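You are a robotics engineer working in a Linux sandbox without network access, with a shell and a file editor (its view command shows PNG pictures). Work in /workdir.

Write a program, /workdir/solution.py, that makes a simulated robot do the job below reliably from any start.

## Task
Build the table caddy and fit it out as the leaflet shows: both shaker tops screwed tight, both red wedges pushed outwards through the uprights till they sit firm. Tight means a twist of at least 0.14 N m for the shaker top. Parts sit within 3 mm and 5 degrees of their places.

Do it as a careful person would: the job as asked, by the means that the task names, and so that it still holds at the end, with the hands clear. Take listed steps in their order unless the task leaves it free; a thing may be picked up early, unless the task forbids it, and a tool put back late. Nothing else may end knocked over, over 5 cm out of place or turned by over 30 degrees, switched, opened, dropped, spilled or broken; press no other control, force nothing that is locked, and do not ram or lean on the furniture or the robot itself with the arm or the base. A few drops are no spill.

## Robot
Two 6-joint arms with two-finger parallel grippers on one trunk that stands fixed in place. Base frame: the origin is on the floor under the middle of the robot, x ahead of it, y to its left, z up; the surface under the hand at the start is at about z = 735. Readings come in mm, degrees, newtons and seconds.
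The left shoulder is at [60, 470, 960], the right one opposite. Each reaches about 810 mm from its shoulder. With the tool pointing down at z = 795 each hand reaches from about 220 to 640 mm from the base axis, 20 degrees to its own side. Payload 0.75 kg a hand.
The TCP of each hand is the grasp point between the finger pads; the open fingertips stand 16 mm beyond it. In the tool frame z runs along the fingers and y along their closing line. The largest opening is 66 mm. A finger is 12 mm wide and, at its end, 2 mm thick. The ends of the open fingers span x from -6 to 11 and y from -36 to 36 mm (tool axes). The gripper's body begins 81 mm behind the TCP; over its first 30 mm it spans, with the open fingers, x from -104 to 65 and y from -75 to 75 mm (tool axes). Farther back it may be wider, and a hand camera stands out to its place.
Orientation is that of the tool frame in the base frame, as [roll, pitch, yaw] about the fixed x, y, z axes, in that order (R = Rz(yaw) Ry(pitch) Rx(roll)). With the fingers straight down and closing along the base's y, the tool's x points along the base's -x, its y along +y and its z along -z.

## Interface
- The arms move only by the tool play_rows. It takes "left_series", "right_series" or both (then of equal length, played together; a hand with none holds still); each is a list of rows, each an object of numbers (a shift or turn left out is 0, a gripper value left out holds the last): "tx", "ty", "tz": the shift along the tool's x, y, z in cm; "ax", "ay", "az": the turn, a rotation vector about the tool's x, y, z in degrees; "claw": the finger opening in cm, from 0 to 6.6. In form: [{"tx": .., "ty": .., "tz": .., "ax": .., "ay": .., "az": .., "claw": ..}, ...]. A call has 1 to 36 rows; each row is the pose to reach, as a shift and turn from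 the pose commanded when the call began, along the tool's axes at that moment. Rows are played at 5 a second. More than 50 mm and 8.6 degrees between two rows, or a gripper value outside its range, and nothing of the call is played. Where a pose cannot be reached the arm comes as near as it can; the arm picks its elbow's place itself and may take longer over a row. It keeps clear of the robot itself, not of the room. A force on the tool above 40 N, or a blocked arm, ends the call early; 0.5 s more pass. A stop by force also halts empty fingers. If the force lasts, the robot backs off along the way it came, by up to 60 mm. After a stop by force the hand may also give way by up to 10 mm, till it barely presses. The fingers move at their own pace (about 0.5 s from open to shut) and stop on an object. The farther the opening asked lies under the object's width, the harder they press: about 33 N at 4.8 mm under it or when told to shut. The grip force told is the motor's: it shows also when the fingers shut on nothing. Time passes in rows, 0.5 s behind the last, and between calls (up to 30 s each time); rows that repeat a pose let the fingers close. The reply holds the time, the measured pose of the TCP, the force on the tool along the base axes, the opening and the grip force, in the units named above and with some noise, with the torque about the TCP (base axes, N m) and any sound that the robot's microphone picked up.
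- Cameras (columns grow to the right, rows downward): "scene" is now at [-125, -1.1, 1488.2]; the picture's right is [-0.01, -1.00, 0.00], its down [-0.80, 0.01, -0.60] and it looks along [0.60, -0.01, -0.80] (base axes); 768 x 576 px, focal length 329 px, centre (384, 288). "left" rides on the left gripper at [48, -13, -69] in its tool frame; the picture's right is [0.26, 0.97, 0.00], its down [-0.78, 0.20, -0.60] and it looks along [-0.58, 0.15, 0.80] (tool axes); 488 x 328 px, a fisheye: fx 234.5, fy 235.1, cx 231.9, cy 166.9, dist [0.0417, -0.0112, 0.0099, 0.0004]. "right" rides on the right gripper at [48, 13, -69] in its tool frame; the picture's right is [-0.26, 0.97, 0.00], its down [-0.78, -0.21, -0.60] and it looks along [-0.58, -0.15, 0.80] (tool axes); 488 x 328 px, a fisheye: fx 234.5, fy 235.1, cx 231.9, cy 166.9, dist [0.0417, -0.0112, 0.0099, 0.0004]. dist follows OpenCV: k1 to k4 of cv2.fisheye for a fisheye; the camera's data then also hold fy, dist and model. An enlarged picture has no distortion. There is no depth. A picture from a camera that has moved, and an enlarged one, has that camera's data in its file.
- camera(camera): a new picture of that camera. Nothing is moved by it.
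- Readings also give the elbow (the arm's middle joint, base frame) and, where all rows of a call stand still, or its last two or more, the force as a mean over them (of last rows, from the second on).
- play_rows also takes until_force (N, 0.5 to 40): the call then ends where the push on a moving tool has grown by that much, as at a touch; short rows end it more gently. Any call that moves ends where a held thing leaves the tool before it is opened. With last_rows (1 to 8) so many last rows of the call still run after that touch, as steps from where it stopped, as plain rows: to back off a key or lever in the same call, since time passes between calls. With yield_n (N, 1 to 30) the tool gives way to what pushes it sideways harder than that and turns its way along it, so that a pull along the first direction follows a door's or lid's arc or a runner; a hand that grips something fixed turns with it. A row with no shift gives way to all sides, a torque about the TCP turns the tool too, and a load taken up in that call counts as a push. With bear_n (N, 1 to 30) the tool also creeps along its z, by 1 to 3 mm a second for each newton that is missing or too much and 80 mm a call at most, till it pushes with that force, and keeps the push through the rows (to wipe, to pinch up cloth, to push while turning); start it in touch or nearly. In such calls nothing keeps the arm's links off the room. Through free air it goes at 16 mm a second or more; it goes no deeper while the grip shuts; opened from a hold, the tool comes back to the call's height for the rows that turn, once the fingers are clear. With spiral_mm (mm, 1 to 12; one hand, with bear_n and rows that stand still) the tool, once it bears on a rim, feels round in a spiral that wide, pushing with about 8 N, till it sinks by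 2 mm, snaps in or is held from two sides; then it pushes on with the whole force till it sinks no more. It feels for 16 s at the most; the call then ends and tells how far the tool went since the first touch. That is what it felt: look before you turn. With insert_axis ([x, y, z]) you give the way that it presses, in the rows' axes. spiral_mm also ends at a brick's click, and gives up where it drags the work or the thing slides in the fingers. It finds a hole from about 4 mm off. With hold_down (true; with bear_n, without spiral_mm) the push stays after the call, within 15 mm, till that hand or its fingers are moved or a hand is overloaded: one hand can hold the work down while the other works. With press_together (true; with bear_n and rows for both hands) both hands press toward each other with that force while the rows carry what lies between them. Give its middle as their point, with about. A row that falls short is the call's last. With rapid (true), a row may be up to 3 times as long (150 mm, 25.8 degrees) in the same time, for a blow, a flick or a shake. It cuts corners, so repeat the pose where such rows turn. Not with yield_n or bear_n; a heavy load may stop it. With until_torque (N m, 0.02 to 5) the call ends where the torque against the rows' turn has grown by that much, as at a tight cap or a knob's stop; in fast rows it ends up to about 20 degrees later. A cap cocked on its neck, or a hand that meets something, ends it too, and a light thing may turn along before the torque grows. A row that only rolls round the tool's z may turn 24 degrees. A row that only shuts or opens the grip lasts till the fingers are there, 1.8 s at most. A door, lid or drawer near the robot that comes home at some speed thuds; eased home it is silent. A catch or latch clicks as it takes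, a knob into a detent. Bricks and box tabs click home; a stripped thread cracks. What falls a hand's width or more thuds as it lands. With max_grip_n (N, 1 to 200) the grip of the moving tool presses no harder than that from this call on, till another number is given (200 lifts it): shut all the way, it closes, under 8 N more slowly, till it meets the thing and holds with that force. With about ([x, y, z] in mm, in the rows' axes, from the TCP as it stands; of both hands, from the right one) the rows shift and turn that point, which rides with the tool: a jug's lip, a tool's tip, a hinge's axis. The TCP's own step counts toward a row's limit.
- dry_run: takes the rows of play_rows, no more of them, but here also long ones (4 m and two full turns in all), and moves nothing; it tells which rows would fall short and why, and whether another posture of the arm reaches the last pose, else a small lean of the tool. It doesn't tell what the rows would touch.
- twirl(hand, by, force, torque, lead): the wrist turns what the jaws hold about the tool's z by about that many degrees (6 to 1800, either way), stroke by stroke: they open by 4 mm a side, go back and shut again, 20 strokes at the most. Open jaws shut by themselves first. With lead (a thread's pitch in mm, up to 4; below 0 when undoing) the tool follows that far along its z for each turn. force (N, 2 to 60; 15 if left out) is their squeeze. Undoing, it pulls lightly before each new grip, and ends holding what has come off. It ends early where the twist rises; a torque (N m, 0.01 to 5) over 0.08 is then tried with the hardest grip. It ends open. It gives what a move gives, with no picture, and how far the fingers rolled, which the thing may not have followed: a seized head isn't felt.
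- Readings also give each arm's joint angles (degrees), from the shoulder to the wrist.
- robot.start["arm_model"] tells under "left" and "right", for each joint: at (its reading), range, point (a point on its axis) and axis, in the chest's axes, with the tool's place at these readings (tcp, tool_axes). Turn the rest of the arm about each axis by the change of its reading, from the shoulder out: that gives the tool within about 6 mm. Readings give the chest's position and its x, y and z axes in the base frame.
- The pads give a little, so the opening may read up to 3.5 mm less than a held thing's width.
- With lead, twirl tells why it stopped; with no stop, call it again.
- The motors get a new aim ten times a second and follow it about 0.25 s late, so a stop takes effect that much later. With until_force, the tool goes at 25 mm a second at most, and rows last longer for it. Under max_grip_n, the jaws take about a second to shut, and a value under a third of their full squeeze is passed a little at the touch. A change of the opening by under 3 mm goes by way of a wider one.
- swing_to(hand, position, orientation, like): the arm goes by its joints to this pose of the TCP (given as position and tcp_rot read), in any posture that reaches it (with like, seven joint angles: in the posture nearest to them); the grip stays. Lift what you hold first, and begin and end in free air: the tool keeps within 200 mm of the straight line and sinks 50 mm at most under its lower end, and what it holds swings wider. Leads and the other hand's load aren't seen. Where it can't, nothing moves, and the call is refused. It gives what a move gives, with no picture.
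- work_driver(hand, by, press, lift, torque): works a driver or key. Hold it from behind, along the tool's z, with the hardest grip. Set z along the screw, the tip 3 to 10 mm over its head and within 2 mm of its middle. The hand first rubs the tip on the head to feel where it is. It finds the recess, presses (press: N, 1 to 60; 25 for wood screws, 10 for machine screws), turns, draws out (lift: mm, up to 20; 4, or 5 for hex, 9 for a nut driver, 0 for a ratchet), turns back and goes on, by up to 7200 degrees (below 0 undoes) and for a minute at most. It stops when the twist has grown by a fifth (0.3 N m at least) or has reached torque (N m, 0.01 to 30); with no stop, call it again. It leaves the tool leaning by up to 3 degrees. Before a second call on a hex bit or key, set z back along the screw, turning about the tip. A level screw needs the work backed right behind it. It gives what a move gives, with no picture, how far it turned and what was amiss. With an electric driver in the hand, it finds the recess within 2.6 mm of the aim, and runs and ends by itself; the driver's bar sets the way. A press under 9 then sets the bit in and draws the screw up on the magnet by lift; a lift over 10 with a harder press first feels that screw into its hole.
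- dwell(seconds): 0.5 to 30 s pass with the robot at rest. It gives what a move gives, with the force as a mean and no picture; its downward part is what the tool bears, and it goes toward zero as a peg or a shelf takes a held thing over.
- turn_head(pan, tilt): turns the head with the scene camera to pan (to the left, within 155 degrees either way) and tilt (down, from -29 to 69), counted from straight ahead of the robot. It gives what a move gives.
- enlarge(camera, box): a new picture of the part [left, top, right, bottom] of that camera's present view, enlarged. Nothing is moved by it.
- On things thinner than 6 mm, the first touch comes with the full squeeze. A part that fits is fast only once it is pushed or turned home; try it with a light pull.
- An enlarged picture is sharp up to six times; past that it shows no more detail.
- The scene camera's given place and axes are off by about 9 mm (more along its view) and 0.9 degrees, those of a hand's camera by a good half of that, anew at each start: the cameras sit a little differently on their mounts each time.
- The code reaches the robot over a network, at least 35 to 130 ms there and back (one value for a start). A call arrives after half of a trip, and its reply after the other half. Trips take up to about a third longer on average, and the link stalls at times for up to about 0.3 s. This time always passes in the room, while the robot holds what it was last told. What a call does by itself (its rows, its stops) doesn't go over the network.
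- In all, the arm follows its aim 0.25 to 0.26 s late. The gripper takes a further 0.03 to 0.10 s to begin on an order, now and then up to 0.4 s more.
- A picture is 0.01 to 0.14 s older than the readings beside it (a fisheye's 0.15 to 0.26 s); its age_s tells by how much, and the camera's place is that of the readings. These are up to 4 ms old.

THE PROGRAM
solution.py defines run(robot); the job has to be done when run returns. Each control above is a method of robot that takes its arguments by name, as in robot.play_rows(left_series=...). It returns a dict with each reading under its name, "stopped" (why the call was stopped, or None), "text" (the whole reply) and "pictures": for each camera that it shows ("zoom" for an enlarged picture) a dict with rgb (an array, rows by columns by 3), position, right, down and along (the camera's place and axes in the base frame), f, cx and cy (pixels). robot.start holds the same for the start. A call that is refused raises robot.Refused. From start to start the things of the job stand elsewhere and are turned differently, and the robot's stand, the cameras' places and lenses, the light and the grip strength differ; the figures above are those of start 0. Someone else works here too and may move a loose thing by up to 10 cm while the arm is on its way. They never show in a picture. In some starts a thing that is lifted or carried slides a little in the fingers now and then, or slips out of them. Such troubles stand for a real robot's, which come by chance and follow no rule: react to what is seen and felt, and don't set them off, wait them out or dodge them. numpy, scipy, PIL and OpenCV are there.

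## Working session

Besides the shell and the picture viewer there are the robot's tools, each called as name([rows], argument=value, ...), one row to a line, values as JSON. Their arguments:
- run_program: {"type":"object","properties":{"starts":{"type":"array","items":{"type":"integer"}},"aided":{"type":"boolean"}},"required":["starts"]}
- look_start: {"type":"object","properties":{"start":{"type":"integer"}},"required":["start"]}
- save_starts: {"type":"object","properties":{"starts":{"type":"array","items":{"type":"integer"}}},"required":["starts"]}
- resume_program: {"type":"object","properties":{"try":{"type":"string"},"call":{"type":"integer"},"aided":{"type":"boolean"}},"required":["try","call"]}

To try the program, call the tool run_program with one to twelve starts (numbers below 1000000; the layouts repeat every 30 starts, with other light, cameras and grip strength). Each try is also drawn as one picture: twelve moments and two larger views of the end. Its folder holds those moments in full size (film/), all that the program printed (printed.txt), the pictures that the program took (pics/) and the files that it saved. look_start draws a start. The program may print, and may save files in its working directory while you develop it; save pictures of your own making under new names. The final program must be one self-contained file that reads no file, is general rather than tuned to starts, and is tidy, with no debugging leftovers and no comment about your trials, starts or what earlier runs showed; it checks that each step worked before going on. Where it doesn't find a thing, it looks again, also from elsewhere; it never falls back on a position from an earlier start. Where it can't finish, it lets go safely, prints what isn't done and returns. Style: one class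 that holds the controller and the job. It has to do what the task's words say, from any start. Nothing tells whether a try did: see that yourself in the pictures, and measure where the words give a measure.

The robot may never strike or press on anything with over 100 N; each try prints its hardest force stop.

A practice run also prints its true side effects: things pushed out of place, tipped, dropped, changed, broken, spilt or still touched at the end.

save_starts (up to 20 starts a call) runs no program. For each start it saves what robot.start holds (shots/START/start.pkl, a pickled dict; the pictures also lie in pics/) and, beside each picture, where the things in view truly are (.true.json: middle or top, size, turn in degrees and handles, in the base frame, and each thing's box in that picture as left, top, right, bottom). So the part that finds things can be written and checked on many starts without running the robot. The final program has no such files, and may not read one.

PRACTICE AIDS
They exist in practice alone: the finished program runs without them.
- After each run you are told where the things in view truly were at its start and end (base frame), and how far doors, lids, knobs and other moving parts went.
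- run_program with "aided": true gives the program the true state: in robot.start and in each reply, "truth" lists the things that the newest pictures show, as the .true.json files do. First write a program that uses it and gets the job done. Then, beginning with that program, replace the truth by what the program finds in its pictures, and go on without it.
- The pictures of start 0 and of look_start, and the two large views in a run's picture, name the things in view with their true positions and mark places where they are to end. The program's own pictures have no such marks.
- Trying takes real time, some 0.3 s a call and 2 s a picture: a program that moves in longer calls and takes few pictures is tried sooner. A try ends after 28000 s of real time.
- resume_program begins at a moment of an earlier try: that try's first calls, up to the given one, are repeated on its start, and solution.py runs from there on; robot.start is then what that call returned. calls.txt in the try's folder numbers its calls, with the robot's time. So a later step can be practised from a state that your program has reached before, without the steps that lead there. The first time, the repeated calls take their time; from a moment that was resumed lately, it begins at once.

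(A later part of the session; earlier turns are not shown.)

```bash
cd /workdir && cat src/c_vision.py
```

```text
# ---------------------------------------------------------------- pictures

BINS = 8


def camera_pose(picture):
    u, _, v = np.linalg.svd(np.c_[picture["right"], picture["down"], picture["along"]])
    return pose(u @ v, picture["position"])


def make_view(picture):
    """A picture prepared for the search for edges."""
    lab = cv2.cvtColor(picture["rgb"].astype(np.float32) / 255, cv2.COLOR_RGB2Lab)
    lab = cv2.GaussianBlur(lab, (0, 0), 0.8) * np.float32([1, 1.3, 1.3])
    logs = np.log(cv2.GaussianBlur(picture["rgb"].astype(np.float32), (0, 0), 0.8) + 6)
    return Record(rgb=picture["rgb"], lab=lab, tint=logs[..., :2] - logs[..., 1:], distances=None,
                  size=np.array(lab.shape[1::-1]),
                  focal=np.array([picture["f"], picture.get("fy", picture["f"])]),
                  centre=np.array([picture["cx"], picture["cy"]]) - 0.5,
                  bend=picture.get("dist") if picture.get("model") == "fisheye" else None)


def project(view, points):
    """Pixels of points given in the camera's axes."""
    if view.bend is None:
        return view.centre + view.focal * points[..., :2] / np.maximum(points[..., 2:], 1.0)
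    radius = norm(points[..., :2])[..., None] + 1e-9
    angle = np.arctan2(radius, points[..., 2:])
    angle = angle * (1 + sum(k * angle ** (2 * i + 2) for i, k in enumerate(view.bend)))
    return view.centre + view.focal * points[..., :2] * angle / radius


def in_picture(view, pixels, border=3):
    return np.all((pixels > border) & (pixels < view.size - 1 - border), axis=-1)


def edge_distances(view):
    """For each edge direction, the distance from every pixel to such an edge."""
    if view.distances is None:
        gx = cv2.Sobel(view.lab, cv2.CV_32F, 1, 0, scale=0.125)
        gy = cv2.Sobel(view.lab, cv2.CV_32F, 0, 1, scale=0.125)
        xx, yy, xy = (gx * gx).sum(2), (gy * gy).sum(2), (gx * gy).sum(2)
        angle, strength = 0.5 * np.arctan2(2 * xy, xx - yy), np.sqrt(xx + yy)
        low = max(0.9, 3.0 * float(np.median(strength[::4, ::4])))
        edges = cv2.Canny((100 * strength * np.cos(angle)).astype(np.int16),
                          (100 * strength * np.sin(angle)).astype(np.int16),
                          100 * low, 180 * low, L2gradient=True) > 0
        turns = angle[edges] / np.pi * BINS
        view.distances = np.empty((BINS,) + edges.shape, np.float32)
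        for k in range(BINS):
            free = np.ones(edges.shape, np.uint8)
            free[edges] = np.abs((turns - k + BINS / 2) % BINS - BINS / 2) > 0.95
            view.distances[k] = np.minimum(cv2.distanceTransform(free, cv2.DIST_L2, 3), 300)
    return view.distances


def edge_nearness(view, pixels, normals, scale):
    """Near 1 where an edge with that normal lies within about scale pixels."""
    bins = np.rint(np.arctan2(normals[..., 1], normals[..., 0]) / np.pi * BINS).astype(int) % BINS
    at = np.clip(np.rint(pixels), 0, view.size - 1).astype(int)
    distance = edge_distances(view)[bins, at[..., 1], at[..., 0]]
    return np.where(in_picture(view, pixels, 0), 1 / (1 + (distance / scale) ** 2), 0.3)


def edges_across(view, pixels, normals, reach):
    """Offsets and strengths (0 to 1) of the edges met along each normal."""
    steps = np.arange(-reach - 2, reach + 3, dtype=np.float32)
    along = normals[:, ::-1] * [1, -1]
    profile = 0
    for side in (-1.5, 0, 1.5):
        grid = (pixels + side * along)[:, None] + steps[:, None] * normals[:, None]
        profile = profile + cv2.remap(view.lab, grid.astype(np.float32), None, cv2.INTER_LINEAR,
                                      borderMode=cv2.BORDER_REPLICATE) / 3
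    slope = norm(profile[:, 2:] - profile[:, :-2]) / 2
    before, here, after = slope[:, :-2], slope[:, 1:-1], slope[:, 2:]
    peak = (here >= before) & (here > after)
    fine = np.where(peak, 0.5 * (after - before) / np.maximum(2 * here - before - after, 1e-6), 0)
    clear = np.maximum(here - 0.6, 0) ** 2
    return steps[2:-2] + fine, peak * clear / (clear + 1.0)


def solid_length(shape, points, eye):
    """How much of the shape lies on the way from each point to the eye."""
    total = np.zeros(len(points))
    rays = eye - points
    nearest = np.clip(((shape.centre - points) * rays).sum(1) / (rays * rays).sum(1), 0, 1)
    near = np.flatnonzero(norm(points + nearest[:, None] * rays - shape.centre) < shape.radius)
    for sign, planes in shape.pieces if len(near) else ():
        slope = rays[near] @ planes[:, :3].T
        slope[np.abs(slope) < 1e-9] = 1e-9
        crossing = -(points[near] @ planes[:, :3].T + planes[:, 3]) / slope
        first = np.maximum(np.where(slope < 0, crossing, 0).max(1), 0)
        last = np.minimum(np.where(slope > 0, crossing, 1).min(1), 1)
        total[near] += sign * np.maximum(last - first, 0)
    return total * norm(rays)


def in_sight(points, eye, blockers):
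    """Which points are hidden from the eye by none of the (shape, pose) pairs."""
    free = np.ones(len(points), bool)
    for shape, place in blockers:
        free[free] = solid_length(shape, local(place, points[free]), local(place, eye)) < 0.4
    return free


def outline(shape, eye):
    """Points, directions and weights of the edges that an eye in the shape's frame sees."""
    rows = [shape.edges]
    for radius, low, high in shape.barrels:
        spread = np.arccos(min(radius / max(norm(eye[:2]), 1e-6), 1))
        heights = np.arange(low + 1, high - 0.5, 2.0)
        for angle in np.arctan2(eye[1], eye[0]) + np.array([spread, -spread]):
            side = np.tile([radius * np.cos(angle), radius * np.sin(angle), 0, 0, 0, 1, 1], (len(heights), 1))
            side[:, 2] = heights
            rows.append(side)
    rows = np.vstack(rows)
    rows = rows[solid_length(shape, rows[:, :3], eye) < 0.4]
    return rows[:, :3], rows[:, 3:6], rows[:, 6]


# ---------------------------------------------------------------- fitting

def spread(mm, degrees):
    """The doubt of a pose: its columns are twists of one standard deviation."""
    deviations = np.r_[np.broadcast_to(mm, 3), np.radians(np.broadcast_to(degrees, 3))]
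    return np.diag(deviations)[:, deviations > 0]


def frame(start, doubt=np.zeros((6, 0)), pivot=None, carrier=None):
    """A pose to be fitted. It also follows whatever its carrier is found to do."""
    return Record(start=start, pose=start, doubt=doubt, carrier=carrier,
                  pivot=start[:3, 3] if pivot is None else pivot)


def sighting(view, camera, shape, body, blockers=()):
    """A shape in a picture; camera and body are frames, blockers (shape, frame) pairs."""
    return Record(view=view, camera=camera, shape=shape, body=body, blockers=blockers,
                  count=0, match=0.0)


def motion_at(item, point):
    """How the unknowns move a frame, as twists about the given point."""
    motion = item.motion.copy()
    motion[:3] -= skew(point - item.pivot) @ motion[3:]
    return motion


def link_frames(sightings):
    """Numbers the unknowns of all frames; returns the frames, carriers first, and the count."""
    frames = []

    def add(item):
        if item is not None and not any(item is known for known in frames):
            add(item.carrier)
            frames.append(item)

    for seen in sightings:
        for item in [seen.camera, seen.body] + [body for _, body in seen.blockers]:
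            add(item)
    total, first = sum(item.doubt.shape[1] for item in frames), 0
    for item in frames:
        item.columns = slice(first, first + item.doubt.shape[1])
        first = item.columns.stop
        item.motion = np.zeros((6, total)) if item.carrier is None else motion_at(item.carrier, item.pivot)
        item.motion[:, item.columns] = item.doubt
    return frames, total


def set_frames(frames, unknowns):
    for item in frames:
        item.pose = item.start
        if item.doubt.shape[1]:
            item.pose = twisted(item.start, item.doubt @ unknowns[item.columns], item.pivot)
        if item.carrier is not None:
            item.pose = item.carrier.pose @ inverse(item.carrier.start) @ item.pose


def choose_edges(seen):
    eye = seen.camera.pose[:3, 3]
    points, directions, weights = outline(seen.shape, local(seen.body.pose, eye))
    world = apply(seen.body.pose, points)
    ahead = local(seen.camera.pose, world)
    slant = norm(np.cross(directions @ seen.body.pose[:3, :3].T, unit(world - eye)))
    keep = (ahead[:, 2] > 8) & in_picture(seen.view, project(seen.view, ahead)) & (slant > 0.2)
    keep[keep] = in_sight(world[keep], eye, [(shape, body.pose) for shape, body in seen.blockers
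                                             if body is not seen.body])
    seen.points, seen.directions, seen.weights = points[keep], directions[keep], (weights * slant)[keep]


def linearise(seen):
    """Pixels and normals of a sighting's edges, and how the unknowns move the pixels."""
    camera, body = seen.camera.pose, seen.body.pose
    world = apply(body, seen.points)
    ahead = local(camera, world)
    pixels = project(seen.view, ahead)
    slope = np.stack([(project(seen.view, ahead + 0.01 * row) - pixels) * 100 for row in camera[:3, :3]], 2)
    along = unit(np.einsum("nij,nj->ni", slope, seen.directions @ body[:3, :3].T))
    motion = motion_at(seen.body, body[:3, 3]) - motion_at(seen.camera, body[:3, 3])
    by_twist = np.concatenate([slope, np.cross((world - body[:3, 3])[:, None], slope)], 2)
    return pixels, along[:, ::-1] * [1, -1], by_twist @ motion


def search(sightings, frames, unknowns, columns):
    """Finds some of the unknowns roughly, by drawing samples ever closer round the best ones."""
    random = np.random.default_rng(0)
    unknowns = unknowns.copy()
    root = 1.3 * np.eye(len(unknowns[columns]))
    stride = max(1, sum(len(seen.points) for seen in sightings) // 260)
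    for stage in range(14):
        set_frames(frames, unknowns)
        steps = random.standard_normal(((250 if stage == 0 else 80) * len(root), len(root))) @ root.T
        steps[0] = 0
        score, weight, widest = 0, 1e-9, 0
        for seen in sightings:
            every = max(1, min(stride, len(seen.points) // 40))
            pixels, normals, slope = (a[::every] for a in linearise(seen))
            moves = (steps @ slope[..., columns].reshape(-1, len(root)).T).reshape(len(steps), -1, 2)
            width = np.sqrt((moves[:50] ** 2).mean())
            weights = seen.weights[::every]
            score = score + edge_nearness(seen.view, pixels + moves, normals, max(1.5, 0.25 * width)) @ weights
            weight, widest = weight + weights.sum(), max(widest, width)
        score = score / weight - 0.003 * ((unknowns[columns] + steps) ** 2).sum(1)
        best = steps[np.argsort(-score)[:5 * len(root)]]
        share = np.exp(-3 * np.arange(len(best)) / len(best))
        offsets = (best - best[0]) * np.sqrt(share / share.sum())[:, None]
        root = np.linalg.cholesky(0.45 * offsets.T @ offsets + 0.08 * root @ root.T)
        unknowns[columns] += best[0]
        if widest < 1.5:
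            break
    return unknowns


def search_frames(sightings, frames, unknowns):
    """Searches for one frame after the other, the most doubtful first."""
    slopes = [linearise(seen)[2] for seen in sightings]
    widths = np.array([[np.sqrt((slope[..., item.columns] ** 2).sum(2).mean()) for slope in slopes]
                       for item in frames])
    for k in np.argsort(-widths.max(1)):
        if widths[k].max() > 1.5:
            touched = [seen for seen, width in zip(sightings, widths[k]) if width > 0.01]
            unknowns = search(touched, frames, unknowns, frames[k].columns)
    return unknowns


def refine(sightings, frames, unknowns, blurs):
    """Draws the edges onto those in the pictures; returns the unknowns and their precision."""
    precision = np.eye(len(unknowns))
    for blur in blurs:
        set_frames(frames, unknowns)
        precision, pull = np.eye(len(unknowns)), -unknowns
        for seen in sightings:
            pixels, normals, slope = linearise(seen)
            offsets, strengths = edges_across(seen.view, pixels, normals, int(3 * blur + 1))
            belief = strengths * np.exp(-0.5 * (offsets / blur) ** 2)
            found = belief.sum(1)
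            seen.misses = (belief * offsets).sum(1) / (found + 1e-9)
            seen.found = found / (found + 0.1)
            trust = seen.weights * seen.found
            trust = trust / (0.3 + trust.sum() / 150)
            rows = np.einsum("ni,nij->nj", normals, slope)
            precision = precision + (rows.T * trust) @ rows
            pull = pull + rows.T @ (trust * seen.misses)
            seen.count = float(seen.weights.sum())
            seen.match = float(seen.weights ** 2 @ (found > 0.12) / (seen.weights ** 2).sum())
        unknowns = unknowns + np.linalg.solve(precision, pull)
    set_frames(frames, unknowns)
    return unknowns, precision


def fit(sightings, wide=True):
    """Fits all frames of the sightings. Returns the share of edges found and the covariance."""
    frames, total = link_frames(sightings)
    unknowns = np.zeros(total)

    def usable():
        set_frames(frames, unknowns)
        for seen in sightings:
            choose_edges(seen)
            seen.count = seen.match = 0.0
        return [seen for seen in sightings if len(seen.points) > 5]

    shown = usable()
    if wide and shown:
        unknowns = search_frames(shown, frames, unknowns)
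        shown = usable()
    unknowns, _ = refine(shown, frames, unknowns, (2.5, 2.0, 1.6, 1.3))
    shown = usable()
    unknowns, precision = refine(shown, frames, unknowns, (1.1, 0.9, 0.7, 0.7))
    count = sum(seen.count for seen in shown)
    return Record(count=count, match=sum(seen.match * seen.count for seen in shown) / (count + 1e-9),
                  covariance=np.linalg.inv(precision), surprise=float(norm(unknowns)))
```

```bash
cd /workdir && cat src/d_arm.py src/e_parts.py src/f_find.py
```

```text
# ---------------------------------------------------------------- arms

SIDE = {"left": 1, "right": -1}
DOWN = pose(np.diag([-1.0, 1, -1]))
ELBOW_OFFSET, UPPER_ARM, FOREARM, HAND_LENGTH = 59.55, 300.0, 300.0, 199.8
JOINT_RANGE = np.radians([[-150, 150], [-95, 68], [27, 170], [-140, 140], [9, 122], [-172, 172]])
JOINT_AXES = (2, 1, 1, 2, 1, 2)
JOINT_STEPS = ((0, 0, 0), (0, 0, 0), (ELBOW_OFFSET, 0, UPPER_ARM), (0, 0, FOREARM), (0, 0, 0), (0, 0, 0))
FINGERTIP = np.array([3.0, 0, 10])
FULL_OPENING = 66.0


def shoulder(hand):
    return np.array([60.0, 470.0 * SIDE[hand], 960.0])


def links(hand, joints):
    """The poses of the six links and of the tool, for any number of postures."""
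    joints = np.asarray(joints)
    poses = [shift(shoulder(hand))]
    for k, (axis, step) in enumerate(zip(JOINT_AXES, JOINT_STEPS)):
        a, b = (axis + 1) % 3, (axis + 2) % 3
        link = np.zeros(joints.shape[:-1] + (4, 4)) + shift(step)
        link[..., a, a] = link[..., b, b] = np.cos(joints[..., k])
        link[..., b, a] = np.sin(joints[..., k])
        link[..., a, b] = -link[..., b, a]
        poses.append(poses[-1] @ link)
    return poses[1:] + [poses[-1] @ shift(0, 0, HAND_LENGTH)]


def forward(hand, joints):
    """The tool's pose, and the twist of the tool for a turn of each joint."""
    *chain, tool = links(hand, joints)
    axes = np.array([link[:3, axis] for link, axis in zip(chain, JOINT_AXES)])
    return tool, np.c_[np.cross(axes, tool[:3, 3] - np.array(chain)[:, :3, 3]), axes].T


def backward(hand, tools):
    """The joints, elbow up, for any number of tool poses; out of reach the elbow is straight."""
    x, y, z = np.moveaxis(tools[..., :3, 3] - HAND_LENGTH * tools[..., :3, 2] - shoulder(hand), -1, 0)
    upper, kink = np.hypot(ELBOW_OFFSET, UPPER_ARM), np.arctan2(ELBOW_OFFSET, UPPER_ARM)
    bend = np.arccos(np.clip((x * x + y * y + z * z - upper ** 2 - FOREARM ** 2) / (2 * upper * FOREARM), -1, 1))
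    lift = np.arctan2(np.hypot(x, y), z) - np.arctan2(FOREARM * np.sin(bend), upper + FOREARM * np.cos(bend))
    joints = np.stack([np.arctan2(y, x), lift - kink, bend + kink, 0 * x, 0 * x, 0 * x], -1)
    rest = np.swapaxes(links(hand, joints)[2][..., :3, :3], -1, -2) @ tools[..., :3, :3]
    joints[..., 3] = np.arctan2(rest[..., 1, 2], rest[..., 0, 2])
    joints[..., 4] = np.arccos(np.clip(rest[..., 2, 2], -1, 1))
    joints[..., 5] = np.arctan2(rest[..., 2, 1], -rest[..., 2, 0])
    return joints


def leeway(joints):
    """Degrees left to the nearest joint limit."""
    return np.degrees(np.minimum(joints - JOINT_RANGE[:, 0], JOINT_RANGE[:, 1] - joints).min(-1))


def droop(hand, joints):
    """How far the joints must be aimed beyond a posture to bear the arm's own weight."""
    *chain, tool = links(hand, joints)
    points = np.array(chain)[:, :3, 3]
    axes = np.array([link[:3, axis] for link, axis in zip(chain, JOINT_AXES)])
    torques = np.zeros(6)
    for centre, mass, count in ((0.2 * points[1] + 0.8 * points[2], 0.8, 2), (points[2:4].mean(0), 0.75, 3),
                                (apply(tool, [-12, 0, -110]), 0.8, 6)):
        torques[:count] += (np.cross(centre - points, 0.00981 * mass * Z) * axes).sum(1)[:count]
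    return np.radians([0, 0.135, 0.15, 0.8, 0.8, 0.8]) * torques


# Unknowns of an arm's calibration, as standard deviations: joint zeros, the foot, the flange.
CALIBRATION_SPREAD = np.r_[np.radians([1.0, 0.6, 0.9, 2.8, 2.2, 2.2]), 14, 14, 5, np.radians([0.3, 0.3, 1.0]),
                           1.2, 1.2, 1.2, np.radians([0.25, 0.25, 0.25])]
MODEL_NOISE = spread(0.5, 0.1) ** 2


def calibrated_frames(hand, unknowns):
    values = unknowns * CALIBRATION_SPREAD
    return values[:6], twisted(np.eye(4), values[6:12], shoulder(hand)), twisted(np.eye(4), values[12:])


def calibrated(hand, unknowns, joints):
    """The tool's true pose at these readings, and how the unknowns move it."""
    zeros, foot, flange = calibrated_frames(hand, unknowns)
    tool, by_joints = forward(hand, joints + zeros)
    tool = foot @ tool @ flange
    by_foot = np.eye(6)
    by_foot[:3, 3:] = -skew(tool[:3, 3] - shoulder(hand))
    return tool, np.c_[by_joints, by_foot, np.kron(np.eye(2), tool[:3, :3])] * CALIBRATION_SPREAD


def solve_calibration(hand, unknowns, fixes):
    """Best unknowns and their covariance, given (joints, tool pose, precision) triples."""
    covariance = np.eye(len(unknowns))
    for stage in range(4):
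        precision, pull = np.eye(len(unknowns)), -unknowns
        for joints, seen, weight in fixes:
            tool, slope = calibrated(hand, unknowns, joints)
            miss = twist_between(tool, seen)
            weight = weight / (1 + min(stage, 1) * miss @ weight @ miss / 12)
            precision, pull = precision + slope.T @ weight @ slope, pull + slope.T @ weight @ miss
        covariance = np.linalg.inv(precision)
        unknowns = unknowns + covariance @ pull
    return unknowns, covariance


# ---------------------------------------------------------------- collisions

def bead_line(start, end, radius, count):
    return np.c_[np.linspace(start, end, count), np.full(count, radius)]


def finger_beads():
    """Spheres (x, y, z, radius) that cover the finger on the tool's +y side."""
    rows = []
    for z in (14, 10, 5, -1, -8, -17, -28, -41, -55, -68):
        radius = np.clip(0.6 + 0.185 * (15.4 - z), 1.8, 12.5)
        low = np.interp(z, [-50, 15], [-25, -1.6]) + 0.8 * radius
        high = np.interp(z, [-48, -35, 15], [33, 18, 9]) - 0.8 * radius
        y = 0.105 * (16 - max(z, -55)) + radius - 0.5
        rows.append(bead_line((low, y, z), (high, y, z), radius, 3))
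    return np.vstack(rows)


FINGERS = {side: finger_shape(side) for side in (-1, 1)}
FINGER_BEADS = finger_beads()
HAND = {hand: block_shape([(-26, 28), (-77, 77), (-102, -68)], [(-26, 24), (-33, 33), (-220, -100)],
                          [(-113, -24), (-23, 23), (-144, -93)], [(26, 67), (-1 * side, -29 * side), (-92, -72)])
        for hand, side in SIDE.items()}
HAND_BEADS = {hand: np.vstack([*[bead_line((x, -65, -88), (x, 65, -88), 18, 8) for x in (-13, 15)],
                               bead_line((0, 0, -122), (0, 0, -195), 42, 3),
                               *[bead_line((-95, y, -112), (-74, y, -124), 24, 2) for y in (-9, 9)],
                               [(-50, 0, -127, 24), (54, -14.5 * side, -77, 18), (36, -9 * side, -88, 12)]])
              for hand, side in SIDE.items()}
FOREARM_SHAPE = block_shape([(-26, 26), (-52, 52), (-110, 22)], [(-42, 42), (-46, 46), (-330, -110)])
FOREARM_BEADS = np.vstack([*[bead_line((0, y, -85), (0, y, -15), 36, 3) for y in (-26, 26)],
                           bead_line((0, 0, -290), (0, 0, -130), 52, 4)])
UPPER_ARM_SHAPE = block_shape([(-28, 75), (-55, 55), (0, 325)])
JAWS = block_shape([(-26, 34), (-60, 60), (-70, 16)])
TRUNK = block_shape([(-300, 178), (-640, 640), (0, 850)])


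def surface_points(shape, step=16.0):
    points = []
    for *box, rounding in shape.solids:
        half = np.array(box[3:])
        grid = np.array(list(itertools.product(*[np.linspace(-h, h, int(2 * h / step) + 2) for h in half])))
        grid = grid[np.isclose(np.abs(grid), half).any(1)]
        if rounding:
            grid[:, :2] *= np.minimum(rounding / (norm(grid[:, :2]) + 1e-9), 1)[:, None]
        points.append(grid + box[:3])
    return np.vstack(points)


def carried(poses, beads):
    """The beads as each of the poses places them."""
    centres = beads[:, :3] @ np.swapaxes(poses[:, :3, :3], 1, 2) + poses[:, None, :3, 3]
    return np.concatenate([centres, np.broadcast_to(beads[:, 3:], centres.shape[:2] + beads[0, 3:].shape)], 2)


def gripper_beads(hand, tools, width):
    """Beads of both fingers and of the gripper's body, for each tool pose and opening."""
    slide = np.reshape(width, (-1, 1, 1)) / 2 * tools[:, None, :, 1]
    fingers = [carried(tools, FINGER_BEADS * [1, side, 1, 1]) + side * slide for side in FINGERS]
    return np.concatenate(fingers, 1), carried(tools, HAND_BEADS[hand])


def solid_distance(solids, points):
    out = np.abs(points[:, None] - solids[:, :3]) - solids[:, 3:6]
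    flat = out[..., :2] + solids[:, 6:]
    out[..., 1] = norm(np.maximum(flat, 0)) + np.minimum(flat.max(-1), 0) - solids[:, 6]
    return (norm(np.maximum(out[..., 1:], 0)) + np.minimum(out[..., 1:].max(-1), 0)).min(-1)


def clearance(beads, obstacles, limit=40.0):
    """The distance of each bead from the (shape, pose) pairs, up to the limit."""
    flat = beads.reshape(-1, 4)
    free = np.full(len(flat), float(limit))
    reach = flat[:, 3] + limit
    for shape, place in obstacles:
        half = np.ptp(shape.corners, axis=0) / 2
        near = np.arange(len(flat))
        for axis in (2, 0, 1):
            along = (flat[near, :3] - place[:3, 3]) @ place[:3, axis]
            near = near[np.abs(along - shape.centre[axis]) < half[axis] + reach[near]]
        if len(near):
            distances = solid_distance(shape.solids, local(place, flat[near, :3])) - flat[near, 3]
            free[near] = np.minimum(free[near], distances)
    return free.reshape(beads.shape[:-1])


# ---------------------------------------------------------------- parts

def resting(shape, up):
    """The pose in which a shape lies on the plane z = 0, over the origin, with that side up."""
    up = unit(up)
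    across = unit(np.cross(up, X if abs(up[0]) < 0.9 else Z))
    lying = pose(np.array([np.cross(across, up), across, up]))
    return shift(*-apply(lying, shape.centre)[:2], -apply(lying, shape.corners)[:, 2].min()) @ lying


def pinch(point, axis, width, play=9.0, cost=0.0):
    """Grasps round one closing line: the tool's pose on the part, the width and the opening."""
    axis = unit(axis)
    across = unit(np.cross(axis, -Z))
    upright = pose(np.c_[across, axis, np.cross(across, axis)], point)
    return [(upright @ turn(Z, flip) @ turn(Y, tilt) @ shift(-FINGERTIP), width,
             min(width + 2 * play, FULL_OPENING), cost) for flip in (0, 180) for tilt in range(-180, 180, 10)]


def new_kind(name, shape, colour, ups, symmetry, pinches=(), stand_off=55.0):
    """colour: the middle and spread of its log(red / green) and log(green / blue), less the table's."""
    kind = Record(name=name, shape=shape, colour=np.array(colour), symmetry=symmetry, stand_off=stand_off,
                  rests=[resting(shape, up) for up in ups],
                  turns=np.array([turn(Z, 360 * k / symmetry) for k in range(symmetry)]))
    points = surface_points(shape)
    kind.beads = np.c_[points, np.zeros(len(points))]
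    if pinches:
        kind.grasps, kind.widths, kind.openings, kind.costs = map(np.array, zip(*sum(pinches, [])))
    return kind


BASE = new_kind("base", base_shape(), [(0.22, 0.38), (0.09, 0.13)], [Z], 2, [pinch((121.1, 0, 10), X, 13.8, 3.5)], 45)
PLATE = new_kind("pierced plate", plate_shape(), [(0.04, 0.125), (0.05, 0.07)], [Z], 1,
                 [pinch((0, 38, 6), X, 27.2), pinch((0, 46, 6), X, 27.2, cost=1), pinch((0, 42, 8), X, 27.2, cost=3)])
BAR = new_kind("handle bar", bar_shape(), [(0.21, 0.37), (0.09, 0.13)], [Z, Y], 2,
               [pinch((0, 0, 10), Y, 36), pinch((40, 0, 10), Y, 36, cost=2), pinch((124.8, 0, 10), X, 20.4, 4, 5)])
UPRIGHT = new_kind("upright", upright_shape(), [(0.42, 0.38), (0.13, 0.14)], [X], 2,
                   [pinch((0, 0, 180), X, 11.6), pinch((0, 0, 150), X, 11.6), pinch((0, 0, 170), Y, 34, cost=3),
                    pinch((0, 0, 130), Y, 34, cost=3), pinch((0, 0, 210), Y, 24, cost=5)], 85)
HOLDER = new_kind("holder", holder_shape(), [(0.85, 0.13), (0.45, 0.17)], [Z, (1, 0, 0.05), -Z], 4,
                  [pinch((31.1, 0, 98), (1, 0, -0.05), 5.1), pinch((0, 0, 18), X, 59, cost=8)])
SHAKER = new_kind("shaker", turned_shape([(21, 1.4), (21, 63), (15.83, 74), (13.86, 74)], (21, 1, 62),
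                                         [(20, 0), (21, 1.4), (21, 63)], [(17, 63), (17, 71), (15.8, 74)]),
                  [(0.12, 0.22), (0.08, 0.11)], [Z, X, -Z], 24,
                  [pinch((0, 0, 55), X, 42), pinch((0, 0, 20), X, 42, cost=3)], 60)
POT = new_kind("toothpick pot", turned_shape([(16, 1.4), (16, 61), (12.83, 62)], (16, 1, 61),
                                             [(15, 0), (16, 1.4), (16, 61), (15, 62)]),
               [(-0.11, 0.56), (0.12, 0.27)], [Z, X, -Z], 24,
               [pinch((0, 0, 51), X, 32), pinch((0, 0, 16), X, 32, cost=3)])
TOP = new_kind("shaker top", turned_shape([(21, 0), (21, 12.35), (18.1, 15.55)], (21, 0, 13),
                                          [(21, 0), (21, 12.35), (18.1, 15.55)]),
               [(0.33, 0.23), (0.09, 0.12)], [Z, X, -Z], 24, [pinch((0, 0, 9), X, 42), pinch((0, 0, 6), X, 42, cost=3)])
WEDGE = new_kind("wedge", wedge_shape(), [(0.76, 0.19), (0.26, 0.15)], [Z, Y, -Y, (-0.145, 0, -1)], 1,
                 [pinch((-16, 0, 10), Y, 10), pinch((0, 0, 6), X, 56, cost=4)])
RACK = new_kind("rack", rack_shape(), [(0.12, 0.24), (0.07, 0.1)], [Z], 2)
LEAFLET = new_kind("leaflet", slab_shape(420, 297, -6, 0, 6), [(-0.07, -0.12), (0.07, 0.08)], [(0, 0.87, 0.49)], 1)
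BENCH = new_kind("table", slab_shape(720, 1299, -32, 0, 8), [(0, 0), (0.06, 0.06)], [Z], 2)
BATTENS = block_shape([(-128, 128), (-100, 100), (-16, -8)])
RACK_SOCKETS = [shift(x, 0, 3) for x in (-40, 40)]
PARTS = {BASE.name: 1, PLATE.name: 1, BAR.name: 1, UPRIGHT.name: 2, HOLDER.name: 2, SHAKER.name: 2, POT.name: 1,
         TOP.name: 2, WEDGE.name: 2}


# ---------------------------------------------------------------- finding parts

def silhouettes(view, camera, bodies):
    """Which pixels the (shape, pose) pairs cover."""
    mask = np.zeros(view.size[::-1], np.uint8)
    for shape, place in bodies:
        for hull in shape.hulls:
            ahead = local(camera, apply(place, hull))
            if (ahead[:, 2] > 8).sum() > 2:
                pixels = np.clip(project(view, ahead[ahead[:, 2] > 8]), -9000, 9000)
                cv2.fillConvexPoly(mask, cv2.convexHull(np.rint(pixels).astype(np.int32)), 1)
    return mask > 0


def likeness(view, kind):
    """For each pixel, from 0 to 1, how well it has the colour of that kind of part."""
    return 1 / (1 + (((view.tint - kind.colour[0]) / kind.colour[1]) ** 2).sum(2) ** 2)


def colour_share(view, camera, kind, place, blockers):
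    """How well the part's visible pixels have its colour, and what share of it is visible."""
    whole = silhouettes(view, camera, [(kind.shape, place)])
    shown = whole & ~silhouettes(view, camera, blockers)
    framed = in_picture(view, project(view, local(camera, apply(place, kind.shape.corners)))).mean()
    return likeness(view, kind)[shown].sum() / (shown.sum() + 1), framed * shown.sum() / (whole.sum() + 1)


def planar(states):
    """Poses from rows of x, y, z and the turn about z."""
    states = np.asarray(states, float)
    poses = np.zeros(states.shape[:-1] + (4, 4)) + np.eye(4)
    poses[..., 0, 0] = poses[..., 1, 1] = np.cos(states[..., 3])
    poses[..., 1, 0] = np.sin(states[..., 3])
    poses[..., 0, 1] = -poses[..., 1, 0]
    poses[..., :3, 3] = states[..., :3]
    return poses


def on_level(view, camera, pixels, z):
    """The points at that height which the pixels of an undistorted picture show."""
    rays = np.c_[(pixels - view.centre) / view.focal, np.ones(len(pixels))] @ camera[:3, :3].T
    return camera[:3, 3] + rays * ((z - camera[2, 3]) / np.minimum(rays[:, 2:], -1e-3))


def outlines_round(shape, rest, across, above, random, sides=16):
    """A sample of the visible edges (points, and points further along) from each side."""
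    samples = []
    for angle in np.arange(sides) * 2 * np.pi / sides:
        points, directions, weights = outline(shape, local(rest, [across * np.cos(angle), across * np.sin(angle), above]))
        chosen = random.choice(len(points), 120, p=weights ** 3 / (weights ** 3).sum())
        samples.append(apply(rest, np.vstack([points[chosen], points[chosen] + directions[chosen]])))
    return np.array(samples)


def propose(view, camera, kind, rest, known, level, allowed):
    """(score, pose) pairs at which a part lying so explains a patch of its colour and its edges."""
    random, radius = np.random.default_rng(0), kind.shape.radius
    like, middle, eye = likeness(view, kind), apply(rest, kind.shape.centre), camera[:3, 3]
    patches = cv2.erode(((like > 0.55) & ~known).astype(np.uint8), np.ones((3, 3)))
    seeds = on_level(view, camera, np.argwhere(patches)[:, ::-1], level + middle[2])
    seeds = seeds[allowed(seeds)]
    seeds = seeds[np.unique(np.rint(seeds[:, :2] * 5 / radius) @ [1, 1e4], return_index=True)[1]]
    if not len(seeds):
        return []
    body = apply(rest, random.choice(kind.beads[:, :3], 60)) - middle
    half = np.abs(body).max(0)
    body = middle + np.vstack([body * (1 - np.minimum(2 / half, 0.5)), body * (1.08 + 5 / half)])
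    inside, outside = np.where(known, 0.5, like), np.where(known, 0.6, like)
    sight = np.median(eye - seeds, axis=0)
    edges = outlines_round(kind.shape, rest, norm(sight[:2]), sight[2], random)

    def scores(states, blur=None):
        poses = inverse(camera) @ planar(states)
        pixels = project(view, carried(poses, body))
        shown = in_picture(view, pixels, 0)
        u, v = np.moveaxis(np.clip(np.rint(pixels), 0, view.size - 1).astype(int), -1, 0)
        score = (np.where(shown, inside[v, u], 0.4)[:, :60].mean(1)
                 - 0.6 * np.where(shown, outside[v, u], 0.6)[:, 60:].mean(1))
        if blur:
            bearing = np.arctan2(eye[1] - states[:, 1], eye[0] - states[:, 0]) - states[:, 3]
            seen = edges[np.rint(bearing / (2 * np.pi) * len(edges)).astype(int) % len(edges)]
            pixels, further = np.split(project(view, seen @ poses[:, :3, :3].swapaxes(1, 2) + poses[:, None, :3, 3]), 2, 1)
            scale = max(1.5, blur * view.focal[0] / norm(sight))
            score = 0.6 * score + edge_nearness(view, pixels, (further - pixels)[..., ::-1] * [1, -1], scale).mean(1)
        return score

    states = np.c_[random.choice(seeds[:, :2], 2500), np.full(2500, level), random.uniform(-np.pi, np.pi, 2500)]
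    score = scores(states)
    states = states[np.argsort(-score)[:min(500, 1 + (score > 0.15).sum())]]
    score = scores(states, 0.08 * radius)
    for stage, size in enumerate(0.22 * 0.68 ** np.arange(9)):
        states = states[np.argsort(-score)[:50 - 4 * stage]]
        steps = random.standard_normal((len(states), 14, 4)) * size * [radius, radius, 0, 1.5]
        steps[:, 0] = 0
        tried = states[:, None] + steps
        score = scores(tried.reshape(-1, 4), 0.35 * size * radius).reshape(len(states), -1)
        states, score = tried[np.arange(len(states)), score.argmax(1)], score.max(1)
    found = []
    for k in np.argsort(-score):
        place = planar(states[k]) @ rest
        if score[k] > 0.45 and not any(alike(kind, place, other, 0.3 * radius, 15) for _, other in found):
            found.append((score[k], place))
    return found


def nearest_turn(kind, place, like):
    """Of the poses in which the part looks the same, the one turned most like the given one."""
    twins = place @ kind.turns
    return twins[np.einsum("nij,ij->n", twins[:, :3, :3], like[:3, :3]).argmax()]


def misfit(kind, first, second):
    """Distance of the centres and angle in degrees between two poses of a part."""
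    distance = norm(apply(first, kind.shape.centre) - apply(second, kind.shape.centre))
    if kind.symmetry > 4:
        return distance, lean(inverse(first) @ second)
    return distance, gap(nearest_turn(kind, first, second), second)[1]


def alike(kind, first, second, mm, degrees):
    distance, angle = misfit(kind, first, second)
    return distance < mm and angle < degrees
```

```bash
cd /workdir && cat dev/spy.py build.py dev/m1.py dev/lib.py
```

```text
# ================================================================ development harness
import time, pickle, traceback, os
np.set_printoptions(precision=2,suppress=True,linewidth=200)
KN={'caddy base':BASE,'pierced plate':PLATE,'handle bar':BAR,'dark upright':UPRIGHT,'lacquered holder':HOLDER,'red wedge':WEDGE,'spice shaker':SHAKER,'shaker top':TOP,'toothpick pot':POT}
ALLK={k.name:k for k in [*KN.values(),RACK,LEAFLET,BENCH]}
U6=np.array([1,1,1,57.3,57.3,57.3])
class Counted:
    def __init__(s,r): s.r=r; s.n=0; s.start=r.start; s.Refused=r.Refused; s.truth=None; s.t=0; s.wall=0
    def __getattr__(s,k):
        def f(**a):
            s.n+=1; t0=time.time(); r=getattr(s.r,k)(**a); s.wall+=time.time()-t0; s.t=r.get('t',s.t)
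            if r.get('truth'): s.truth=r['truth']
            if r.get('stopped') or 'sound' in r['text'] or k=='twirl': print('  !!',s.n,k,r['stopped'],'|',' '.join(l for l in r['text'].split('\n') if not l.startswith(('left_','right_','chest','head','t:')))[:400])
            return r
        return f
class Spy(Caddy):
    verbose=False
    def __init__(s,robot):
        super().__init__(Counted(robot)); s.t0=time.time(); s.servo=[]; os.makedirs('dbg',exist_ok=True); s.states={}
    def log(s,*a): print('[%d %.0fs]'%(s.robot.n,s.robot.t),*a)
    def save(s):
        ix=lambda t:next((i for i,u in enumerate(s.things) if u is t),None)
        s.states[s.robot.n]=pickle.dumps(dict(things=[{**vars(t),'kind':t.kind.name} for t in s.things],arms={h:{**vars(a),'load':ix(a.load)} for h,a in s.arms.items()},
            lenses={k:dict(focal=v.focal,centre=v.centre,bend=v.bend,size=v.size) for k,v in s.lenses.items()},scene=s.scene,grey=s.grey,table=s.table.pose,fixtures=[p for _,p in s.fixtures[1:]]))
    def restore(s,b):
        d=pickle.loads(b); s.things=[Record(**{**vars(new_thing(None,None)),**t,'kind':ALLK[t['kind']]}) for t in d['things']]
        for h,a in d['arms'].items(): s.arms[h]=Record(**{**vars(new_arm(h)),**a,'load':None if a['load'] is None else s.things[a['load']]})
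        s.lenses={k:Record(**v) for k,v in d['lenses'].items()}; s.scene=d['scene']; s.grey=d['grey']; s.table.pose=d['table']; s.fixtures+=[(BATTENS,p) for p in d['fixtures']]
        if 'left_position' in s.robot.start: s.note(s.robot.start)
    def measure(s,views,doubts,arm=None,wide=True):
        t0=time.time(); r=super().measure(views,doubts,arm,wide)
        s.log('measure',[v.camera[0] for v in views],'m%.2f n%d s%.1f %.1fs'%(r.match,r.count,r.surprise,time.time()-t0),'tool %s'%(twist_between(r.tool.start,r.tool.pose)*U6).round(1) if arm else '',
              *['| %s m%.2f n%d %s'%(e.thing.kind.name,e.match,e.count,(twist_between(e.thing.pose,e.pose)*U6).round(1)) for e,(_,d) in zip(r.things,doubts) if d.shape[1] and e.count])
        ims=[]
        for v in views:
            im=v.rgb[:,:,::-1].copy()
            for g in r.sightings:
                if g.view is v and g.count:
                    for p,f in zip(project(v,local(g.camera.pose,apply(g.body.pose,g.points))),g.found): cv2.circle(im,(int(p[0]*16),int(p[1]*16)),12,(0,255,0) if f>0.5 else (255,0,255),-1,cv2.LINE_AA,4)
            ims.append(np.pad(im,((0,576-len(im)),(0,0),(0,0))))
        cv2.imwrite('dbg/%04d.jpg'%s.robot.n,np.hstack(ims),[1,85])
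        return r
    def detect(s,kind,*a,**k):
        t=super().detect(kind,*a,**k); s.log('detect',kind.name,t and (centre_of(t).round(1),round(heading(t.pose),1),round(lean(t.pose)))); return t
    def drive(s,arm,path,opening=None,free=True):
        q0=arm.joints; p0=arm.push.copy(); super().drive(arm,path,opening,free)
        e=twist_between(s.tool(arm,path[-1]),s.tool(arm))*U6
        s.servo.append(dict(n=s.robot.n,h=arm.hand,q0=q0,path=path,q=arm.joints,push=p0,way=arm.way.copy(),free=free,load=arm.load and arm.load.kind.name,F=s.reply[arm.hand+'_ft_force'],T=s.reply[arm.hand+'_ft_torque']))
        if s.verbose or not free: s.log('  drive',arm.hand[0],len(path),'' if free else 'contact','err',e.round(1),'dq',np.degrees(arm.joints-path[-1]),'F',s.reply[arm.hand+'_ft_force'],'T',s.reply[arm.hand+'_ft_torque'],'w',arm.width)
    def finish(s):
        s.log('wall %.0f robot %.0f'%(time.time()-s.t0,s.robot.wall)); pickle.dump(dict(servo=s.servo,states=s.states),open('log.pkl','wb')); print('\n'*3+' '*2500)
def traced(name):
    def f(s,*a,**k):
        s.save()
        s.log('>>',name,*[getattr(x,'hand',None) or getattr(x,'name',None) or x.kind.name for x in a if isinstance(x,Record) and (hasattr(x,'hand') or hasattr(x,'name') or hasattr(x,'kind'))])
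        return getattr(Caddy,name)(s,*a,**k)
    if hasattr(Caddy,name): setattr(Spy,name,f)
for _n in 'survey calibrate pick set_aside put_down drag_base install lower release recover screw slide_wedge drive_wedge inspect find'.split(): traced(_n)
def run(robot):
    s=Spy(robot)
    try:
        if 'STATE' in globals(): s.restore(STATE)
        main(s)
    except Exception: print(traceback.format_exc())
    s.save(); s.finish()
import sys,glob,pickle
# build.py final | build.py main_file [run_dir call]
src=''.join(open(f).read() for f in sorted(glob.glob('/workdir/src/[a-y]_*.py')))
if sys.argv[1]=='final': src+=open('/workdir/src/z_run.py').read()
else:
    src+=open('/workdir/dev/spy.py').read()+open(sys.argv[1]).read()
    if len(sys.argv)>2: src+='\nSTATE=%r\n'%pickle.load(open(f'/workdir/runs/{sys.argv[2]}/log.pkl','rb'))['states'][int(sys.argv[3])]
compile(src,'solution.py','exec'); open('/workdir/solution.py','w').write(src)
def main(s):
    s.verbose=True
    s.survey()
    for arm in s.arms.values():
        m=arm.mount; s.calibrate(arm); s.log('mount',twist_between(m,arm.mount)*U6,'cal',arm.unknowns)
        for k in range(5):
            g=shift(s.random.uniform(300,420),SIDE[arm.hand]*s.random.uniform(60,400),900)@turn(Z,s.random.uniform(-60,60))@DOWN
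            if leeway(s.solve(arm,shift(0,0,50)@g))<0 or s.room(arm,s.solve(arm,g[None]),66)[0]<15: continue
            s.travel(arm,shift(0,0,50)@g); s.log('settle'); s.settle(arm,shift(0,0,10)@g); s.log('settle'); s.settle(arm,shift(*s.random.normal(size=2),2)@g)
            a=s.tool(arm); s.note(s.robot.dwell(seconds=3)); s.log('creep',twist_between(a,s.tool(arm))*U6)
        s.park(arm)
import glob,pickle,sys,time
for _f in sorted(glob.glob('/workdir/src/[a-y]_*.py')):
    exec(compile(open(_f).read(),_f,'exec'))
np.set_printoptions(precision=2,suppress=True,linewidth=170)
def draw(sightings,view=None,scale=1,crop=None):
    view=view or sightings[0].view
    im=cv2.resize(view.rgb[:,:,::-1],None,fx=scale,fy=scale,interpolation=cv2.INTER_CUBIC).copy()
    allp=[]
    for s in sightings:
        if s.view is not view or len(s.points)<=5: continue
        px=(project(view,local(s.camera.pose,apply(s.body.pose,s.points)))+0.5)*scale-0.5
        allp.append(px)
        fo=getattr(s,'found',None)
        if fo is None or len(fo)!=len(px): fo=np.ones(len(px))
        for p,f in zip(px,fo):
            cv2.circle(im,(int(p[0]*16),int(p[1]*16)),12,(0,255,0) if f>0.5 else (255,0,255),-1,cv2.LINE_AA,4)
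    if crop and allp:
        a=np.vstack(allp); lo=np.maximum(a.min(0)-crop,0).astype(int); hi=(a.max(0)+crop).astype(int)
        im=im[lo[1]:hi[1],lo[0]:hi[0]]
    return im
def grid(ims,cols,name='/workdir/pics/m.png'):
    H=max(i.shape[0] for i in ims); W=max(i.shape[1] for i in ims); o=[]
    for i in ims:
        c=np.zeros((H,W,3),np.uint8); c[:i.shape[0],:i.shape[1]]=i; o.append(c)
    while len(o)%cols: o.append(o[0]*0)
    cv2.imwrite(name,np.vstack([np.hstack(o[r:r+cols]) for r in range(0,len(o),cols)]))
def tpose(t): return shift(t['centre'][0],t['centre'][1],t['foot_top_z'][0])@turn(Z,t['yaw'])
def fitdims(groups,makers,params,free,iters=4,sig=3.0,blurs=(1.2,0.8,0.7)):
    """groups: lists of sightings with .key ; makers[key](params)->shape. Gauss-Newton on dims with poses eliminated."""
    from scipy.spatial import cKDTree
    state=[]
    for g in groups:
        fr,n=link_frames(g)
        z=np.zeros(n)
        for f in fr:
            if f.doubt.shape[1] and f.carrier is None:
                D=f.pose@inverse(f.start); tw=np.r_[apply(D,f.pivot)-f.pivot,rotation_vector(D)]
                z[f.columns]=np.linalg.lstsq(f.doubt,tw,rcond=None)[0]
        state.append(z)
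    p0=dict(params)
    for it in range(iters):
        sh={k:m(params) for k,m in makers.items()}
        dsh=[{k:m({**params,n:params[n]+1e-3}) for k,m in makers.items()} for n in free]
        H=np.eye(len(free))/sig**2; b=np.array([p0[n]-params[n] for n in free])/sig**2; ms=[]; Ks=[]
        for gi,g in enumerate(groups):
            fr,n=link_frames(g); set_frames(fr,state[gi])
            for s in g:
                if getattr(s,'key',None) in sh: s.shape=sh[s.key]
                choose_edges(s)
            g=[s for s in g if len(s.points)>5]
            z,_=refine(g,fr,state[gi],blurs); state[gi]=z
            refine(g,fr,z,blurs[-1:]); set_frames(fr,z)
            A=np.zeros((n+len(free),)*2); A[:n,:n]=np.eye(n); c=np.r_[-z,np.zeros(len(free))]
            for s in g:
                px,nr,sl=linearise(s); rows=np.einsum('ni,nij->nj',nr,sl); J=np.zeros((len(px),len(free)))
                if getattr(s,'key',None) in sh:
                    eye=local(s.body.pose,s.camera.pose[:3,3])
                    def pts(x): return outline(Record(**{**vars(x),'pieces':[]}),eye)[0]
                    P=pts(s.shape); idx=cKDTree(P).query(s.points)[1]
                    for j,d in enumerate(dsh):
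                        Q=pts(d[s.key])
                        if len(Q)!=len(P) or np.abs(Q-P).max()==0: continue
                        J[:,j]=((project(s.view,local(s.camera.pose,apply(s.body.pose,Q[idx])))-px)*nr).sum(1)*1e3
                R=np.c_[rows,J]; w=s.weights*s.found
                A+=(R.T*w)@R; c+=R.T@(w*s.misses); ms.append(s.match)
            K=np.linalg.solve(A[:n,:n],A[:n,n:]) if n else np.zeros((0,len(free)))
            H+=A[n:,n:]-A[n:,:n]@K; b+=c[n:]-K.T@c[:n]; Ks.append(K)
        d=np.linalg.solve(H,b)
        for nme,x in zip(free,d): params[nme]+=x
        for gi,K in enumerate(Ks): state[gi]=state[gi]-K@d; set_frames(link_frames(groups[gi])[0],state[gi])
    sd=np.sqrt(np.diag(np.linalg.inv(H)))
    print('match %.2f'%np.mean(ms),' '.join('%s=%.2f(%.2f)'%(n,params[n],s) for n,s in zip(free,sd)))
def scatter(series,w=260,h=220):
    im=np.full((h,w,3),255,np.uint8); a=np.vstack([np.c_[x,y] for x,y in series]); lo=a.min(0)-1e-6; hi=a.max(0)+1e-6
    f=lambda x,y:(int(8+(x-lo[0])/(hi[0]-lo[0])*(w-16)),int(h-16-(y-lo[1])/(hi[1]-lo[1])*(h-30)))
    cv2.line(im,f(0,lo[1]),f(0,hi[1]),(200,)*3); cv2.line(im,f(lo[0],0),f(hi[0],0),(200,)*3); cv2.rectangle(im,(0,0),(w-1,h-1),(0,0,0))
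    for k,(x,y) in enumerate(series):
        for p in zip(x,y): cv2.circle(im,f(*p),2,[(255,0,0),(0,160,0),(0,0,255),(200,0,200),(0,160,220),(0,0,0)][k%6],-1)
    cv2.putText(im,'x %.2f..%.2f y %.2f..%.2f'%(lo[0],hi[0],lo[1],hi[1]),(4,h-3),0,.4,(0,0,0))
    return im
```

run_program(starts=[0,7], aided=true)

```text
start 0: the program ran to its end; ended at 120 s after 67 calls; force stops 0; side effects: none; picture: runs/012_start0/film.png
truly, at the start (base frame, mm): caddy base middle [587.0, -60.0, 743.0], turned -90.0 degrees; pierced plate middle [565.0, 250.0, 755.0], turned -90.0 degrees; handle bar middle [423.0, -51.0, 742.0], turned -91.0 degrees; dark upright middle [620.0, -260.0, 852.0], turned -90.0 degrees; red wedge middle [525.0, -382.0, 743.0], turned 33.0 degrees; lacquered holder middle [406.0, 280.0, 794.0], turned 86.0 degrees; spice shaker middle [628.0, -562.0, 772.0], turned -108.0 degrees; dark upright middle [620.0, -340.0, 852.0], turned -90.0 degrees; red wedge middle [406.0, -504.0, 743.0], turned -125.0 degrees; lacquered holder middle [399.0, 405.0, 794.0], turned 159.0 degrees; spice shaker middle [445.0, -294.0, 772.0], turned 180.0 degrees; toothpick pot middle [428.0, -437.0, 766.0], turned 24.0 degrees; shaker top middle [526.0, -270.0, 743.0], turned 98.0 degrees; shaker top middle [369.0, -270.0, 743.0], turned -23.0 degrees
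truly, at the end (base frame, mm): caddy base middle [587.0, -60.0, 743.0], turned -90.0 degrees; pierced plate middle [565.0, 250.0, 755.0], turned -90.0 degrees; handle bar middle [423.0, -51.0, 742.0], turned -91.0 degrees; dark upright middle [620.0, -260.0, 852.0], turned -90.0 degrees; red wedge middle [525.0, -382.0, 743.0], turned 33.0 degrees; lacquered holder middle [406.0, 280.0, 794.0], turned 86.0 degrees; spice shaker middle [628.0, -562.0, 772.0], turned -108.0 degrees; dark upright middle [620.0, -340.0, 852.0], turned -90.0 degrees; red wedge middle [406.0, -504.0, 743.0], turned -125.0 degrees; lacquered holder middle [399.0, 405.0, 794.0], turned 159.0 degrees; spice shaker middle [445.0, -294.0, 772.0], turned 180.0 degrees; toothpick pot middle [428.0, -437.0, 766.0], turned 24.0 degrees; shaker top middle [526.0, -270.0, 743.0], turned 98.0 degrees; shaker top middle [369.0, -270.0, 743.0], turned -23.0 degrees; leaflet middle [833.0, 16.0, 868.0], turned -96.0 degrees; wood stain tin middle [900.0, 420.0, 794.0], turned -90.0 degrees

start 7: the program ran to its end; ended at 286 s after 158 calls; force stops 0; side effects: none; picture: runs/012_start7/film.png
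truly, at the start (base frame, mm): caddy base middle [481.0, 50.0, 743.0], turned -18.0 degrees; pierced plate middle [515.0, 350.0, 755.0], turned -90.0 degrees; handle bar middle [272.0, 33.0, 742.0], turned 88.0 degrees; dark upright middle [570.0, -160.0, 852.0], turned -90.0 degrees; red wedge middle [276.0, -250.0, 743.0], turned -110.0 degrees; lacquered holder middle [338.0, 280.0, 794.0], turned -117.0 degrees; spice shaker middle [553.0, -357.0, 772.0], turned -28.0 degrees; dark upright middle [570.0, -240.0, 852.0], turned -90.0 degrees; red wedge middle [667.0, -132.0, 743.0], turned -141.0 degrees; lacquered holder middle [335.0, 495.0, 794.0], turned 110.0 degrees; spice shaker middle [421.0, -235.0, 772.0], turned 14.0 degrees; toothpick pot middle [427.0, -298.0, 766.0], turned 33.0 degrees; shaker top middle [661.0, -395.0, 743.0], turned -10.0 degrees; shaker top middle [416.0, -390.0, 743.0], turned -16.0 degrees
truly, at the end (base frame, mm): caddy base middle [481.0, 50.0, 743.0], turned -18.0 degrees; pierced plate middle [515.0, 350.0, 755.0], turned -90.0 degrees; handle bar middle [272.0, 33.0, 742.0], turned 88.0 degrees; dark upright middle [570.0, -160.0, 852.0], turned -90.0 degrees; red wedge middle [276.0, -250.0, 743.0], turned -110.0 degrees; lacquered holder middle [338.0, 280.0, 794.0], turned -117.0 degrees; spice shaker middle [553.0, -357.0, 772.0], turned -28.0 degrees; dark upright middle [570.0, -240.0, 852.0], turned -90.0 degrees; red wedge middle [667.0, -132.0, 743.0], turned -141.0 degrees; lacquered holder middle [335.0, 495.0, 794.0], turned 110.0 degrees; spice shaker middle [421.0, -235.0, 772.0], turned 14.0 degrees; toothpick pot middle [427.0, -298.0, 766.0], turned 33.0 degrees; shaker top middle [416.0, -390.0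, 743.0], turned -16.0 degrees
```

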